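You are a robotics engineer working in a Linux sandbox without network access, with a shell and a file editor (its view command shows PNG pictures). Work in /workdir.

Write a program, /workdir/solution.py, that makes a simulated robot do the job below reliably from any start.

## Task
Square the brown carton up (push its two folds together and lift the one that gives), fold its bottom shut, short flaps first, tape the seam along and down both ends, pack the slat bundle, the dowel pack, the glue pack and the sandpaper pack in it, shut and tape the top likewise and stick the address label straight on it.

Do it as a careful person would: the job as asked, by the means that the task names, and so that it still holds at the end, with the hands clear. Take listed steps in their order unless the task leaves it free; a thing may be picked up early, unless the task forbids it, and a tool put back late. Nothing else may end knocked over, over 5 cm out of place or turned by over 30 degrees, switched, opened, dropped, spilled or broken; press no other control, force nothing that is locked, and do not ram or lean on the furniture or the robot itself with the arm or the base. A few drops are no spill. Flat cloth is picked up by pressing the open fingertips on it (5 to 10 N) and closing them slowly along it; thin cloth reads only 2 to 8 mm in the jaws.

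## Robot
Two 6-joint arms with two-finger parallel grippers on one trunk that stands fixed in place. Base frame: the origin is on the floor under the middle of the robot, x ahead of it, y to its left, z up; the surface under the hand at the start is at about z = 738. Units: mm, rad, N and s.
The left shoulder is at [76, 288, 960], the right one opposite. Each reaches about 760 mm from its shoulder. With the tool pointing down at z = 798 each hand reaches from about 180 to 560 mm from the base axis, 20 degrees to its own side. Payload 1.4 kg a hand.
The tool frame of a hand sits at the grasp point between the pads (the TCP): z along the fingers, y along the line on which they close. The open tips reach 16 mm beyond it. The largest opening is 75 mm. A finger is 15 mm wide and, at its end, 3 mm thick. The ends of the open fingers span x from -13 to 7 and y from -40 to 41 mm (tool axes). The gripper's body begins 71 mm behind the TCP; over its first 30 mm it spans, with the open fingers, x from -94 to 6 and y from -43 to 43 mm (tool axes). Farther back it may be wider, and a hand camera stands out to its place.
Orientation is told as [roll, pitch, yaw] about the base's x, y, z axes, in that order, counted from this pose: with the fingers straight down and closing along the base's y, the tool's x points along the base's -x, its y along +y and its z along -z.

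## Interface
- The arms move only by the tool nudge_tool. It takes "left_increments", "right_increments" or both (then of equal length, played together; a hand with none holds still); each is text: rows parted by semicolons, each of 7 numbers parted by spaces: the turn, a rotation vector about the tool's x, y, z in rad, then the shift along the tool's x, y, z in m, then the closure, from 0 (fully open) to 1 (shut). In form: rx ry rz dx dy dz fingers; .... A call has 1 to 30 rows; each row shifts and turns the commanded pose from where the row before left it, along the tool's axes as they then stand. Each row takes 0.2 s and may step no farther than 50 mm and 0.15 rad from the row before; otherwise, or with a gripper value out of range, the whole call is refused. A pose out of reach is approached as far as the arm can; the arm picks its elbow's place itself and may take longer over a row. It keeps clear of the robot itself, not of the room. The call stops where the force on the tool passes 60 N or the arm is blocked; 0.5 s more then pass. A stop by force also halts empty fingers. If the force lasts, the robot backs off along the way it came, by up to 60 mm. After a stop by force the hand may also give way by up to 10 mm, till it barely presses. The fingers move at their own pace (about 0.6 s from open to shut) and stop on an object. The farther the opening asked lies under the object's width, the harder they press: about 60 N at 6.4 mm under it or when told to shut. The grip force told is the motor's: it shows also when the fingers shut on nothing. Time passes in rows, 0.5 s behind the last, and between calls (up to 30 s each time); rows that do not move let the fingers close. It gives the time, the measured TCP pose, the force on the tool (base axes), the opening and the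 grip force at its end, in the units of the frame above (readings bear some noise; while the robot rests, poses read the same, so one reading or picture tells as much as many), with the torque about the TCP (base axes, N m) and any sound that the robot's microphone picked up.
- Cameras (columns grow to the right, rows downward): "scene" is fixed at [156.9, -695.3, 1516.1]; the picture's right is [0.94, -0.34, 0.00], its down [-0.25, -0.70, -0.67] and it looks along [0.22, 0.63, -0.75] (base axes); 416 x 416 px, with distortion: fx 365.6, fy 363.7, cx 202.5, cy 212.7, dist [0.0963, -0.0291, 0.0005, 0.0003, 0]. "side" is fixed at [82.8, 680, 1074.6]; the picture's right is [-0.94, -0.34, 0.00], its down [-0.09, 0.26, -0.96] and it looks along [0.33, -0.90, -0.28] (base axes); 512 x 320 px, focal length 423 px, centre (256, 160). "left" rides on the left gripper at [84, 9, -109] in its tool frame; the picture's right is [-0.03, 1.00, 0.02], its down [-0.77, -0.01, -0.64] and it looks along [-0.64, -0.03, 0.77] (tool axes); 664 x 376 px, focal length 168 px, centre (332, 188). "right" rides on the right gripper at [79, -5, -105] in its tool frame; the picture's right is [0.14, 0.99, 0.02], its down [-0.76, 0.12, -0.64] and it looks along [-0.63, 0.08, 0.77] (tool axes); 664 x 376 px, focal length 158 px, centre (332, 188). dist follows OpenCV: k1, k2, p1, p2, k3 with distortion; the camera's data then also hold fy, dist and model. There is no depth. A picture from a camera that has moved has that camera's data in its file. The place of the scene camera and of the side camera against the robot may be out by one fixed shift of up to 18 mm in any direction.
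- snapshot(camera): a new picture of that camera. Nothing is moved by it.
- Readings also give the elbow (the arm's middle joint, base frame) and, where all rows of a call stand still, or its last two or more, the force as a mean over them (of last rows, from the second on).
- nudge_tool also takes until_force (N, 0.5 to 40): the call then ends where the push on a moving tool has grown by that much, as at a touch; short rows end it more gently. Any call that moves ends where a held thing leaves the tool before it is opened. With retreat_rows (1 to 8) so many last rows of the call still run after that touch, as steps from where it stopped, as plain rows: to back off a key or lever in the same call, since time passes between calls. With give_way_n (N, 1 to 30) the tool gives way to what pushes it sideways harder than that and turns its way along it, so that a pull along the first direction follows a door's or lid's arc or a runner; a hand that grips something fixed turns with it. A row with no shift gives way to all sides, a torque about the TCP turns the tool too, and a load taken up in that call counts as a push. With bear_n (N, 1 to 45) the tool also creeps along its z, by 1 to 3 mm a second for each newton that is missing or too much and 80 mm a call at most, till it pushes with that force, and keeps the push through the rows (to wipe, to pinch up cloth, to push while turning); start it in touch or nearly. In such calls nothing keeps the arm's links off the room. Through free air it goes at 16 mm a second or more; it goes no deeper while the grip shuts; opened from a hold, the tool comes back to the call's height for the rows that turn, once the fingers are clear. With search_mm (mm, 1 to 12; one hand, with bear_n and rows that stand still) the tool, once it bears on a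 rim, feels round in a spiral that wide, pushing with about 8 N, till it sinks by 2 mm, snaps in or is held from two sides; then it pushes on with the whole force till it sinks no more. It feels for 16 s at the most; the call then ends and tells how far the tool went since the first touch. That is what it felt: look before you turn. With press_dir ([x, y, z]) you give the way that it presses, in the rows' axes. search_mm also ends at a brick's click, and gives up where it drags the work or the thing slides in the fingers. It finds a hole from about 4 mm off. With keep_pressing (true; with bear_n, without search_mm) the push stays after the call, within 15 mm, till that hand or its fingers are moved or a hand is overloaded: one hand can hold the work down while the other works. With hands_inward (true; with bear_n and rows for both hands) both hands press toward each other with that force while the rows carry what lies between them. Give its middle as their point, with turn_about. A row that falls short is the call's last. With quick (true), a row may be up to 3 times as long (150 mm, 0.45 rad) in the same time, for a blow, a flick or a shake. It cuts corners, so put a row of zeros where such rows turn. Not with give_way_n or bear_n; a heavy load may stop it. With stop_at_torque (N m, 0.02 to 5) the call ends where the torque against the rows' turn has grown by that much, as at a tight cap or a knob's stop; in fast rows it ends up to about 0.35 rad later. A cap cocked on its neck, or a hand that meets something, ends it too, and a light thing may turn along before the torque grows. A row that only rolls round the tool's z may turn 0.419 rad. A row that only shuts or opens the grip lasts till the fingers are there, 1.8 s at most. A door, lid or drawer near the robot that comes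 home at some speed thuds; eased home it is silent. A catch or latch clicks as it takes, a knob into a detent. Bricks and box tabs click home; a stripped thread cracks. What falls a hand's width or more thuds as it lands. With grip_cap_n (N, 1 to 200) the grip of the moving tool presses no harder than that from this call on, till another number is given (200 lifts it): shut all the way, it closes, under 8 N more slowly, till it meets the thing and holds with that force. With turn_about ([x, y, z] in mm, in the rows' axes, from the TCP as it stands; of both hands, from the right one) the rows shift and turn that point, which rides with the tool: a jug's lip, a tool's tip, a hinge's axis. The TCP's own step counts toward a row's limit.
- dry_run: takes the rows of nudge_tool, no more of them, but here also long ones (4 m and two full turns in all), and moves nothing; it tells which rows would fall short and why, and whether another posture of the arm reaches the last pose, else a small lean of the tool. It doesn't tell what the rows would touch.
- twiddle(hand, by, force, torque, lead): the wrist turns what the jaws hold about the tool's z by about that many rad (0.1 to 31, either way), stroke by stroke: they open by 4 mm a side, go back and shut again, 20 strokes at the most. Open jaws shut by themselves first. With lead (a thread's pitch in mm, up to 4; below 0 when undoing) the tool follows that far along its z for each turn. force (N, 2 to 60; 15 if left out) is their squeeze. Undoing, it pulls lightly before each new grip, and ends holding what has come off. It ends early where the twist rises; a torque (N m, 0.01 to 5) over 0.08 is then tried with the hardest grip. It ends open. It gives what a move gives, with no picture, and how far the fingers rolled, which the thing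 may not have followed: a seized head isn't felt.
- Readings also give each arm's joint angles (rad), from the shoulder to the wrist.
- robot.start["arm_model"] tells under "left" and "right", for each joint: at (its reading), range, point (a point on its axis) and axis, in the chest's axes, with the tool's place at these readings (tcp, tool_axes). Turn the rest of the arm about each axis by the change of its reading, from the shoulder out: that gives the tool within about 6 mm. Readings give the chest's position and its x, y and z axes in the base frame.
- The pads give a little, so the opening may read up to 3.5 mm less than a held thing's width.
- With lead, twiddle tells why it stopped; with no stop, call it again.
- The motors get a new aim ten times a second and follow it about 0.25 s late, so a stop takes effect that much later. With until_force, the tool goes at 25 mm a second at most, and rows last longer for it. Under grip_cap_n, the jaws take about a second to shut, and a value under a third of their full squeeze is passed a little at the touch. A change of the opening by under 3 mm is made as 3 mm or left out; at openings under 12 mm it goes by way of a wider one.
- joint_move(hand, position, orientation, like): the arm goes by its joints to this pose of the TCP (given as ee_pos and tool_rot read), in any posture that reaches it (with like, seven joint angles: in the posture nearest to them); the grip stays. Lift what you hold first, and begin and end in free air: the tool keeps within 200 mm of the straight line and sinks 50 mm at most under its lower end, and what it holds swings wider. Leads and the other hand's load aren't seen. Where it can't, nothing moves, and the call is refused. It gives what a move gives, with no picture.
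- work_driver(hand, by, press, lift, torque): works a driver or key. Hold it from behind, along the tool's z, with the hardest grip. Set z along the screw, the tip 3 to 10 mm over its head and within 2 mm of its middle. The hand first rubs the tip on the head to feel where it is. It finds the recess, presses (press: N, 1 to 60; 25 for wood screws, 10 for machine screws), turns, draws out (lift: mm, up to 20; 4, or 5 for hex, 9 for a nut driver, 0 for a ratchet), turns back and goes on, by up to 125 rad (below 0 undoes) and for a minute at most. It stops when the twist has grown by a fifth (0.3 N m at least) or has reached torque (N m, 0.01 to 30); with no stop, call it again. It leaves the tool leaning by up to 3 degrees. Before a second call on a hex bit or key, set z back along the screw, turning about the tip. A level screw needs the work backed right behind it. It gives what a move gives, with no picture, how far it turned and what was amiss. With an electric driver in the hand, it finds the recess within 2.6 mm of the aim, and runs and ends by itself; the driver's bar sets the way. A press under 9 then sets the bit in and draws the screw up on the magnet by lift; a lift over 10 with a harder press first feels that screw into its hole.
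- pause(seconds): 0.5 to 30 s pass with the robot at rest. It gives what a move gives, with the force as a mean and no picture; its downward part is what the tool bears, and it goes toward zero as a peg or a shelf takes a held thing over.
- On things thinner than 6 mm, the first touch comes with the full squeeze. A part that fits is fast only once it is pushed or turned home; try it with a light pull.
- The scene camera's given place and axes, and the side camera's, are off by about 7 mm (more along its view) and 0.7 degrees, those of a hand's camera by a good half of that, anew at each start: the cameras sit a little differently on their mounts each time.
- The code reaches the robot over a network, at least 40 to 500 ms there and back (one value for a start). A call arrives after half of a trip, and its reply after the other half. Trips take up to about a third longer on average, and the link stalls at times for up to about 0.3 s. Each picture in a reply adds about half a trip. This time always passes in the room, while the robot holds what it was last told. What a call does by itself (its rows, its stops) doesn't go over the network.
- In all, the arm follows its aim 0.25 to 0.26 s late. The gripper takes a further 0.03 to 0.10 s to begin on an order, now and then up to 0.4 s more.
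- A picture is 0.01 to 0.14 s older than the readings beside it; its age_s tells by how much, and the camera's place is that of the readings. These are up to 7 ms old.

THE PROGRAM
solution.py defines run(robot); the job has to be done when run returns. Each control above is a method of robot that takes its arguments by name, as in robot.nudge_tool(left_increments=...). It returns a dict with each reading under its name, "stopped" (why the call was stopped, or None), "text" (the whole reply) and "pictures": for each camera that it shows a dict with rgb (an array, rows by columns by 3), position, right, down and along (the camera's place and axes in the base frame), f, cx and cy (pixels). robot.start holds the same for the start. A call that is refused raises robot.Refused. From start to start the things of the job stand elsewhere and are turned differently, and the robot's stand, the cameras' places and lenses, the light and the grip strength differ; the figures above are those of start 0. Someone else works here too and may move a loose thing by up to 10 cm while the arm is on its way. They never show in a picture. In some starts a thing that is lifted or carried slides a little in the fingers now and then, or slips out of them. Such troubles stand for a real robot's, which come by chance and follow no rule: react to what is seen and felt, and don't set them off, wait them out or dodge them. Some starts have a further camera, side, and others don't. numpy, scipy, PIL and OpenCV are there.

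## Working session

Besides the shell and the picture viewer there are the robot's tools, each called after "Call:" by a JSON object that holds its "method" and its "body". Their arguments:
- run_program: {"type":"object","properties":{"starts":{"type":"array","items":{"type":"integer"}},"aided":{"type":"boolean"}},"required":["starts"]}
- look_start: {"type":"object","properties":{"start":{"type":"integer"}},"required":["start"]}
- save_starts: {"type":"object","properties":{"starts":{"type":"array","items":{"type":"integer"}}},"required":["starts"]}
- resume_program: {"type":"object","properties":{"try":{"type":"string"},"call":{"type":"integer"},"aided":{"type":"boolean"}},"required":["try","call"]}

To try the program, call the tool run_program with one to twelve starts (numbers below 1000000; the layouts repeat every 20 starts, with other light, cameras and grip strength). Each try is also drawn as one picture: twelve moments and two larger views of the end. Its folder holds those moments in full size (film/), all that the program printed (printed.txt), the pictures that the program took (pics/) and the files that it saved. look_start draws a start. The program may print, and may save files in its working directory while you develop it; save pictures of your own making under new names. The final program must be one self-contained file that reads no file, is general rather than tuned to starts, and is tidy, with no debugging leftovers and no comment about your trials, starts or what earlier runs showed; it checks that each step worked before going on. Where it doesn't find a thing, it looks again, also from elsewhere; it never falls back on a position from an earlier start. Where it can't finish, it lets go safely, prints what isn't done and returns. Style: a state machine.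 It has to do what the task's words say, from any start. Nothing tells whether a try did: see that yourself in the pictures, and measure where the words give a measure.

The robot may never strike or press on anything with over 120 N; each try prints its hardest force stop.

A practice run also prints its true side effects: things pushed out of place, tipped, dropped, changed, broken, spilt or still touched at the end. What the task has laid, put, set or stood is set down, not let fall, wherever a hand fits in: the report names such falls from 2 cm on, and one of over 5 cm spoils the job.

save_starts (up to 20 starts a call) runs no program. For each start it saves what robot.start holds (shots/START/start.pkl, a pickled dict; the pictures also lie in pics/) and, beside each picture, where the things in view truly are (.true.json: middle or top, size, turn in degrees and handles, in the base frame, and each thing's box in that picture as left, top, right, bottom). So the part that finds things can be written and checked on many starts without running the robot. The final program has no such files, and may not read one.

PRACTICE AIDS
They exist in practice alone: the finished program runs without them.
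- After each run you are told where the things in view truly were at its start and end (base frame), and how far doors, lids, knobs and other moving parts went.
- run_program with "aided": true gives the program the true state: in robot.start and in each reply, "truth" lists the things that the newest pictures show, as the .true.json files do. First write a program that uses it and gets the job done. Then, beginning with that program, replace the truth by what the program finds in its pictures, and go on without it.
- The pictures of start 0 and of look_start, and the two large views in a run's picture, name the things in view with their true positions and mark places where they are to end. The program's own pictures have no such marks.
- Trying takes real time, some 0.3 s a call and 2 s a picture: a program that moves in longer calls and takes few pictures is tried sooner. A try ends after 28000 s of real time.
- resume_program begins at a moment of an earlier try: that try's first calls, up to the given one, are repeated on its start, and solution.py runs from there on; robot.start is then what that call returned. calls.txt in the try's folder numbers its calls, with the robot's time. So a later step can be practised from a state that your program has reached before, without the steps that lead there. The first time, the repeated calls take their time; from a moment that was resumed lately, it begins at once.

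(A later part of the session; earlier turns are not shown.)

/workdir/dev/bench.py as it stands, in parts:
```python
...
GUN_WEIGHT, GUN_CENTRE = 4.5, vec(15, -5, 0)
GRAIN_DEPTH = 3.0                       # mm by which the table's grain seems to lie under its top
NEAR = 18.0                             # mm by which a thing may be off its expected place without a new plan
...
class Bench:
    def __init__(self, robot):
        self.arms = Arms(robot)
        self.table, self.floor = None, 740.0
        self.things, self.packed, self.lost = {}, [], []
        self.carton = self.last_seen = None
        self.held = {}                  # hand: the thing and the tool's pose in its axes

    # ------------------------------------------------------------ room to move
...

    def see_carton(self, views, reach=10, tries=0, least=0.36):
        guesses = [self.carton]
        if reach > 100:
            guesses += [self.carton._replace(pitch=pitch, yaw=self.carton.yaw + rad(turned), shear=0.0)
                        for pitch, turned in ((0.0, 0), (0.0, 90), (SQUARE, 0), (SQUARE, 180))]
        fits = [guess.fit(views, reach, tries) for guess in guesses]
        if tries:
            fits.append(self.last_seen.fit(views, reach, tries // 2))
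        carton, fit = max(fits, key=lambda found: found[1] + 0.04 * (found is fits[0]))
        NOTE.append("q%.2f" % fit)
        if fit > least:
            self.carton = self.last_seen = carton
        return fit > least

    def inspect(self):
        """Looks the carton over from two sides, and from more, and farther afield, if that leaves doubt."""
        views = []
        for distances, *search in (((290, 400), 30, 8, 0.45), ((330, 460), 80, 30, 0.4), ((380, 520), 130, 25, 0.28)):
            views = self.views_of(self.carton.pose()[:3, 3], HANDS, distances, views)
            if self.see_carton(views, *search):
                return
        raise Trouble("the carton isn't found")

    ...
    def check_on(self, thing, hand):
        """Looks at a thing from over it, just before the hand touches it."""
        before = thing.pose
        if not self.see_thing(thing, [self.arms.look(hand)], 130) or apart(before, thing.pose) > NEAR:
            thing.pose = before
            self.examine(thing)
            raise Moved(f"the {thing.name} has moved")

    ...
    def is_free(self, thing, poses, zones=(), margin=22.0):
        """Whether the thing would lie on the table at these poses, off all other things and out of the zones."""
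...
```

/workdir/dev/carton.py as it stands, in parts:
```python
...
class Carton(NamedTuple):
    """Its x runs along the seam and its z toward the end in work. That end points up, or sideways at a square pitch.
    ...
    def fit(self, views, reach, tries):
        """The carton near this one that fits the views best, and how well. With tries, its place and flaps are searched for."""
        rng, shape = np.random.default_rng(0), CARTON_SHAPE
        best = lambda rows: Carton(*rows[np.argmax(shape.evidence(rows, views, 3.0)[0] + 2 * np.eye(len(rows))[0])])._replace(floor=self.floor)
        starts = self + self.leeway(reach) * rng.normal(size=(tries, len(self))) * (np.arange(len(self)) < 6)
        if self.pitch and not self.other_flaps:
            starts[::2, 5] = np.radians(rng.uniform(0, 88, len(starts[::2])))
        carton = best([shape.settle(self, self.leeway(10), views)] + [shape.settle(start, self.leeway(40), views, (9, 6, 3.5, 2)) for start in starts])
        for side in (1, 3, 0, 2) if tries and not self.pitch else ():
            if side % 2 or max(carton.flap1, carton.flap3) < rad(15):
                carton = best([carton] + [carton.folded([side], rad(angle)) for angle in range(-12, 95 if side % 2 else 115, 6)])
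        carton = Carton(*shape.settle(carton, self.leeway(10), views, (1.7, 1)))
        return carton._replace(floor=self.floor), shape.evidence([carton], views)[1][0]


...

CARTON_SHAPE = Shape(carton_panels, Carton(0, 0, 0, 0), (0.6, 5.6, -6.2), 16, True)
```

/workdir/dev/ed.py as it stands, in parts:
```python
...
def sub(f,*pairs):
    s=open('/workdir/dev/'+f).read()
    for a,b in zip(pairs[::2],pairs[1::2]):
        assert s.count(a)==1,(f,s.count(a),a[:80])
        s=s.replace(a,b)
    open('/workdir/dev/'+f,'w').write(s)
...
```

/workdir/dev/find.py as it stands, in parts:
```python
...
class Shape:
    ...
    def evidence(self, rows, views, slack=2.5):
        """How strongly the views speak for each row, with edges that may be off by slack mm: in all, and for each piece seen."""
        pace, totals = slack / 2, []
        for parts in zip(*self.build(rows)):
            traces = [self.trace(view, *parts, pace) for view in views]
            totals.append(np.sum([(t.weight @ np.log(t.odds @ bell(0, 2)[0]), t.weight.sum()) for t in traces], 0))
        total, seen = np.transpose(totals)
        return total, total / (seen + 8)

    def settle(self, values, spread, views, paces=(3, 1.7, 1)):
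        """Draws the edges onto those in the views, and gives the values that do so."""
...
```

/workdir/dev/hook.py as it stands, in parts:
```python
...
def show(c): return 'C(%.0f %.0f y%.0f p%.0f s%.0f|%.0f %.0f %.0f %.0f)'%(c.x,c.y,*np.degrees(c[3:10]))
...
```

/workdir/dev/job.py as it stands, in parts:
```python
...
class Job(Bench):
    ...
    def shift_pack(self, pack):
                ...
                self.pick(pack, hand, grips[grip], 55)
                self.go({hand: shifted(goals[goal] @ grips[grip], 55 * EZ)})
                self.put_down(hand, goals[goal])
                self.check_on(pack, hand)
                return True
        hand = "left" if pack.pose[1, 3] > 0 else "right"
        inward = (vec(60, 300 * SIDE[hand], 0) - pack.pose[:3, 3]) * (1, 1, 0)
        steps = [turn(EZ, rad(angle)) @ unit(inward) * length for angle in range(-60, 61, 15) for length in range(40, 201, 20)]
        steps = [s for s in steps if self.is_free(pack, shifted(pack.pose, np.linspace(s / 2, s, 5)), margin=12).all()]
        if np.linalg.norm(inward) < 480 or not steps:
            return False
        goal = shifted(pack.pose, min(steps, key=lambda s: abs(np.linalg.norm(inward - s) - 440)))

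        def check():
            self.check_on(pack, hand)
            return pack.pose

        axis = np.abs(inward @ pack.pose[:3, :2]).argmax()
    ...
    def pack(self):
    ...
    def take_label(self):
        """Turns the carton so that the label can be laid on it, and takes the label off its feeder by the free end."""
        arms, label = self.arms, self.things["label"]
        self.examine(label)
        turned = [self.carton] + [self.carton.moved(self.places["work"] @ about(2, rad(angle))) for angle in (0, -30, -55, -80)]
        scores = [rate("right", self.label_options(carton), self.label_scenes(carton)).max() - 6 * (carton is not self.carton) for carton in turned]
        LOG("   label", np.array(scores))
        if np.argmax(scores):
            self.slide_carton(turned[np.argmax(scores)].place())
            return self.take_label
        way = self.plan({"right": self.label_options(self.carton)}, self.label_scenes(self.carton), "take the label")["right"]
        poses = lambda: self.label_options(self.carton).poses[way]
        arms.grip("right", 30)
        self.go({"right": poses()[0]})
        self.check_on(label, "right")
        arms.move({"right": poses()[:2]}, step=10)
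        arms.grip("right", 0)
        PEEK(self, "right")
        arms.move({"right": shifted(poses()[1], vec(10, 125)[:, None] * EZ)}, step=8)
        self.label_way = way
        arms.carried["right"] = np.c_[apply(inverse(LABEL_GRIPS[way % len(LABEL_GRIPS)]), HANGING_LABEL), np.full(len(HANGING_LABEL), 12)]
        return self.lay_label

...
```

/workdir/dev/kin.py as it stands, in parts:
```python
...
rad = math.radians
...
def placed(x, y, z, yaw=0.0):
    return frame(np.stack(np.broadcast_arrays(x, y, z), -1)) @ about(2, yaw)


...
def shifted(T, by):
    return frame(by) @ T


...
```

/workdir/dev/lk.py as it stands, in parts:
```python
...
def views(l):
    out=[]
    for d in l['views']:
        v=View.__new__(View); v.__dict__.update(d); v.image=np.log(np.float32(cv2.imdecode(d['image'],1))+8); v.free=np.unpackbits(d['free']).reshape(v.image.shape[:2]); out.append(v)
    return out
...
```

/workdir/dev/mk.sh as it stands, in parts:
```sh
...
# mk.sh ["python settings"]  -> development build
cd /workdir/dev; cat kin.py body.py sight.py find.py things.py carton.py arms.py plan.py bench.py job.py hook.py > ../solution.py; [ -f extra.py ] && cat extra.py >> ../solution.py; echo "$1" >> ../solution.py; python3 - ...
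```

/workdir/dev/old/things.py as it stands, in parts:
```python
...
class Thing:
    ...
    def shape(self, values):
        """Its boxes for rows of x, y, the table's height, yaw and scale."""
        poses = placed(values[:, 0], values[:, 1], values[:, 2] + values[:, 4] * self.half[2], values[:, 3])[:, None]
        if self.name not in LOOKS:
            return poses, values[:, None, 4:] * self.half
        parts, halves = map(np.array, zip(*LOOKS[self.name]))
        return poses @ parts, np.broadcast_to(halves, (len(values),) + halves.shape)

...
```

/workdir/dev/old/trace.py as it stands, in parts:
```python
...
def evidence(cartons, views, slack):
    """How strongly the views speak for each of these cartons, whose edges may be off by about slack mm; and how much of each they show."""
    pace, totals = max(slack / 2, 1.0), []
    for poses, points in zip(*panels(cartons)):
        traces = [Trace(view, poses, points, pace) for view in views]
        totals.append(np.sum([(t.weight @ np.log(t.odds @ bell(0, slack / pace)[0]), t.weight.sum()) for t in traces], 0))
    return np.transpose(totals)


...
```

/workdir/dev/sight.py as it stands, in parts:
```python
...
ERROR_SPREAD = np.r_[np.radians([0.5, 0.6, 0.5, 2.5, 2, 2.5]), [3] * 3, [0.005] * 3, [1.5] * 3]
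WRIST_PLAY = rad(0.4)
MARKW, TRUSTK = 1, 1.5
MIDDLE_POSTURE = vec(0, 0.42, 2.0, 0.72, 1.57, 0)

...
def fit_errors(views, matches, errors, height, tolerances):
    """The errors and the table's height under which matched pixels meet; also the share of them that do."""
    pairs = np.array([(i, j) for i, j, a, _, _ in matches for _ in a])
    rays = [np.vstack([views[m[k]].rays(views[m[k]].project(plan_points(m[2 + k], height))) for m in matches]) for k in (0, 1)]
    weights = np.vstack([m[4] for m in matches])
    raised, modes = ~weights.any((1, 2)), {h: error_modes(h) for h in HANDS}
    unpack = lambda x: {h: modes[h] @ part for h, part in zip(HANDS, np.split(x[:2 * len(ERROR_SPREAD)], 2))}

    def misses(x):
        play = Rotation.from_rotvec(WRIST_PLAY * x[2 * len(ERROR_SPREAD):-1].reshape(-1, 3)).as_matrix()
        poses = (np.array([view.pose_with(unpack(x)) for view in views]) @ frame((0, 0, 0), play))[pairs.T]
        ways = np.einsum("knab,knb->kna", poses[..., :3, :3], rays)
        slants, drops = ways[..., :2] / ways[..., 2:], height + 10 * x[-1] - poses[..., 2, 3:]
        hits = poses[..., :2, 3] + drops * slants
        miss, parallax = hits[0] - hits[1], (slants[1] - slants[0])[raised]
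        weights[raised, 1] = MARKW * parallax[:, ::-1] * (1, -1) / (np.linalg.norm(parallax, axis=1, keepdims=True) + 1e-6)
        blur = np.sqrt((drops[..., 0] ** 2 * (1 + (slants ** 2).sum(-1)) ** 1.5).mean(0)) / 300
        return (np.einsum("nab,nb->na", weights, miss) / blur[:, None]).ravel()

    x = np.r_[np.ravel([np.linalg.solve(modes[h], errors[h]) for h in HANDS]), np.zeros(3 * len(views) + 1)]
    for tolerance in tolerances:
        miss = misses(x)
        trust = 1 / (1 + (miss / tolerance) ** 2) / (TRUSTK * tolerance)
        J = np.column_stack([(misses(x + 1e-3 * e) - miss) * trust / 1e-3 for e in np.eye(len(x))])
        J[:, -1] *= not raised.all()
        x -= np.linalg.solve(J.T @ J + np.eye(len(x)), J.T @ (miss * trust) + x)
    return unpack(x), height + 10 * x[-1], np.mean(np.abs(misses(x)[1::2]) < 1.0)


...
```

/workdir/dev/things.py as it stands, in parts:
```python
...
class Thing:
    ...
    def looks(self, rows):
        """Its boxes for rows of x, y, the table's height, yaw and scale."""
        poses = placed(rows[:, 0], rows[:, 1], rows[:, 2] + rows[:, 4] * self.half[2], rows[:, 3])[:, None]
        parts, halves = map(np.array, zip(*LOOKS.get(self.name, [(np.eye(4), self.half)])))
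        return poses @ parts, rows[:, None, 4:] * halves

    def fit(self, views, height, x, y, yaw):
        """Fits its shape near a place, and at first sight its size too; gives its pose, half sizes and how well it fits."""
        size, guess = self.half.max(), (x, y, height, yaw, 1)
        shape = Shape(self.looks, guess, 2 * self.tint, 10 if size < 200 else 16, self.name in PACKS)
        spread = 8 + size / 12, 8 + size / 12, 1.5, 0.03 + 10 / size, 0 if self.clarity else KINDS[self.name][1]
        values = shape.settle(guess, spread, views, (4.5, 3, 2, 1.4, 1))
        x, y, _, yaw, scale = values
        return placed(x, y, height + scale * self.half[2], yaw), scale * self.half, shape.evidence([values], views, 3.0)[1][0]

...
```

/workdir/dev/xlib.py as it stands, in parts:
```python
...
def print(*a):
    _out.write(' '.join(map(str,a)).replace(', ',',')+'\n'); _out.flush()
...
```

```bash
cd /workdir/dev; python3 - <<'E'
from ed import *
sub('sight.py','WRIST_PLAY = rad(0.4)\nMARKW, TRUSTK = 1, 1.5\n','WRIST_PLAY = rad(0.3)                   # by which each single view may be turned besides\n','MARKW * ','','TRUSTK * ','1.5 * ')
sub('bench.py','GRAIN_DEPTH = 3.0','GRAIN_DEPTH = 1.0','        self.carton = self.last_seen = None\n','        self.carton = self.last_seen = None\n        self.clarity = 0.55             # how well the carton has fitted its pictures of late\n',
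'least=0.36','least=0.55','''        if fit > least:
            self.carton = self.last_seen = carton
        return fit > least''','''        if fit < least * self.clarity:
            return False
        self.carton = self.last_seen = carton
        self.clarity = np.clip(0.7 * self.clarity + 0.3 * fit, 0.4, 0.7)
        return True''','30, 8, 0.45), ((330, 460), 80, 30, 0.4), ((380, 520), 130, 25, 0.28)','30, 8, 0.75), ((330, 460), 80, 30, 0.65), ((380, 520), 130, 25, 0.5)')
sub('carton.py','(0.6, 5.6, -6.2)','(4.2, 1, -5.2)','''        return carton._replace(floor=self.floor), shape.evidence([carton], views)[1][0]''',
'''        own = [shape.evidence([shape.settle(carton, 4.0 * (np.arange(len(self)) < 3), [view], (2, 1))], [view]) for view in views]
        total, seen = np.sum(own, 0)[:, 0]
        return carton._replace(floor=self.floor), total / (seen + 8)''')
sub('find.py',': in all, and for each piece seen."""',', and how many pieces they show."""','''        total, seen = np.transpose(totals)
        return total, total / (seen + 8)''','''        return np.transpose(totals)''')
sub('things.py','''        return placed(x, y, height + scale * self.half[2], yaw), scale * self.half, shape.evidence([values], views, 3.0)[1][0]''',
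'''        total, seen = shape.evidence([values], views, 3.0)[:, 0]
        return placed(x, y, height + scale * self.half[2], yaw), scale * self.half, total / (seen + 8)''')
sub('job.py','''        self.check_on(label, "right")
''','','''        steps = [s for s in steps if self.is_free(pack, shifted(pack.pose, np.linspace(s / 2, s, 5)), margin=12).all()]
''','''        kept_free = zones if self.is_free(pack, pack.pose, zones, -30) else ()
        steps = [s for s in steps if self.is_free(pack, shifted(pack.pose, np.linspace(s / 2, 1.1 * s, 5)), kept_free, 12).all()]
''')
E
./mk.sh; cat > /tmp/q.py <<'E'
import sys; sys.path.insert(0,'/workdir/dev')
from cd import *
for r,calls in (('060_start42',(69,73,84)),('060_start43',(147,153,159,177)),('060_start46',(781,785,790)),('060_start45',(379,738,1038))):
    for l in looks(r):
        if l['call'] in calls and l['who']=='inspect':
            c,q=Carton(*l['prior']).fit(views(l),30,8); print(r[-2:],l['call'],show(c),'%.2f'%q,l['truth'] and 'at truth %.2f'%Carton(*l['truth']).fit(views(l),10,0)[1])
E
python3 /tmp/q.py; ./o.sh 060_start41 384 | sed -n 2,32p | cut -c1-120
```

```text
42 69 C(292 -79 y-100 p90 s86|0 -0 -1 0) 0.32 at truth 0.31
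42 73 C(289 -91 y-101 p90 s88|0 0 -1 1) 0.40 at truth 0.40
42 84 C(295 -85 y-102 p90 s84|0 -1 -0 -0) 0.25 at truth 0.25
43 147 C(305 -7 y-84 p90 s17|1 -1 -2 -1) -0.06 at truth -0.32
43 153 C(301 25 y-101 p90 s52|1 -3 -3 -0) -0.19 None
43 159 C(284 43 y-87 p90 s-16|1 -1 -2 -0) -0.26 None
43 177 C(282 82 y-81 p90 s-11|1 0 -1 -1) -0.22 None
46 781 C(404 26 y-76 p90 s2|0 0 2 -1) 0.20 at truth 0.10
46 785 C(393 -16 y-82 p90 s1|1 -5 -0 0) 0.20 at truth 0.32
46 790 C(397 -12 y-78 p90 s1|4 -5 0 0) 0.25 at truth 0.30
45 379 C(354 25 y111 p0 s0|89 90 90 90) 0.47 at truth 0.47
45 738 C(359 19 y-163 p0 s1|89 90 94 75) 0.68 at truth 0.72
45 1038 C(358 21 y-70 p0 s1|81 86 59 90) 0.44 at truth 0.62
== recover 391
397 inspect C(361 -18 y-66 p0 s1|92 52 88 54) q0.73
== tape 397
397 plan tape the seam 19 l az-66 tilt36 r az24 tilt80
399 see tape  1 False (523 -377 y-73) d0 err [0 -3 1] fit 0.36/0.68
TROUBLE 404 tape the tape gun has moved 19 pick>check_on
== recover 404
410 inspect C(362 -18 y-66 p0 s0|91 52 88 54) q0.70
== tape 410
410 plan tape the seam 19 l az-66 tilt36 r az24 tilt80
412 see tape  1 True (530 -391 y-74) d16 err [7 -17 0] fit 0.38/0.68
roll (165, -65) [165 -2 -59] 1 [-77 2 8]
roll (140, -65) [139 2 -60] 0 [-77 2 8]
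>> 425 heard: rip
roll (137, -65) [135 1 -59] -1 [-76 1 8]
>> 426 heard: rip
roll (137, -32) [135 -7 -38] 3 [-76 1 8]
>> 427 heard: rip
roll (137, 0) [85 -10 3] 9 [-76 0 7]
roll (143, 12) [137 7 16] 5 [-77 0 8]
roll (140, 36) [137 4 37] 2 [-77 0 8]
roll (112, 36) [110 1 36] 2 [-77 0 8]
roll (112, 13) [112 -19 -3] 13 [-77 0 8]
roll (70, 13) [78 -5 -4] 16 [-77 0 8]
roll (25, 13) [35 0 -3] 16 [-77 0 8]
>> 434 heard: snap
roll (-16, 13) [-3 1 -2] 16 [-77 0 8]
roll (-12, 50) [-14 16 52] 6 [-77 0 8]
== check_tape 441
445 inspect C(360 -18 y-67 p0 s-1|89 85 90 86) q0.68
tape [0 -1 -2 -2 -2 64 58 61] unseen 0 BARE
```

```bash
cd /workdir; ls dev; wc dev/*.py | tail -60
```

```text
a.sh
arms.py
bench.py
bench_059.bak
body.py
c.sh
c1.py
c2.py
c3.py
c4.py
cal.pkl
carton.py
cb.py
cd.py
cmd.py
dbg.py
design.py
ed.py
f1.py
f2.py
fake.py
find.py
fk.sh
found.pkl
gauge.pkl
gun.py
hook.py
job.py
job_059.bak
kin.py
lay.pkl
lay.py
lk.py
m.sh
m1.py
m2.py
mk.sh
mkx.sh
o.sh
old
plan.py
rb.py
sheet.py
sight.py
sight_060.bak
sq.py
sv.py
t2.py
t3.py
things.py
top.py
tp.py
tq.py
ve.py
viz.py
x1.py
x_flip1.py
x_flip2.py
xlib.py
   131    710   6238 dev/arms.py
   392   2769  22772 dev/bench.py
   111    859   5868 dev/body.py
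    16     84   1580 dev/c1.py
     9     54    872 dev/c2.py
    16     78   1191 dev/c3.py
    16     88   1191 dev/c4.py
    86    558   4300 dev/carton.py
    27    163   1960 dev/cb.py
    13     62    810 dev/cd.py
     3     18    288 dev/cmd.py
    16     71   1106 dev/dbg.py
    25    120   2499 dev/design.py
    11     43    525 dev/ed.py
    33    174   2420 dev/f1.py
    14     59   1354 dev/f2.py
    44    185   2800 dev/fake.py
   148   1173   8832 dev/find.py
    12     27   1032 dev/gun.py
   148    777  11231 dev/hook.py
   744   4991  43788 dev/job.py
   163    837   5641 dev/kin.py
    23    125   1459 dev/lay.py
    22     83   1608 dev/lk.py
    12     48    922 dev/m1.py
     7     30    440 dev/m2.py
    72    518   4106 dev/plan.py
    19    102   1072 dev/rb.py
    24    130   1415 dev/sheet.py
   176   1245  10273 dev/sight.py
    14     84    950 dev/sq.py
    35    121   2271 dev/sv.py
    28    144   2051 dev/t2.py
    11     53    844 dev/t3.py
    90    770   5584 dev/things.py
    20    122   1561 dev/top.py
    15     63    972 dev/tp.py
     9     45    871 dev/tq.py
    16     63    959 dev/ve.py
    33    103   1967 dev/viz.py
    16    121   1186 dev/x1.py
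    33    167   2317 dev/x_flip1.py
    37    211   2839 dev/x_flip2.py
   232   1027  14109 dev/xlib.py
  3122  19275 188074 total
```

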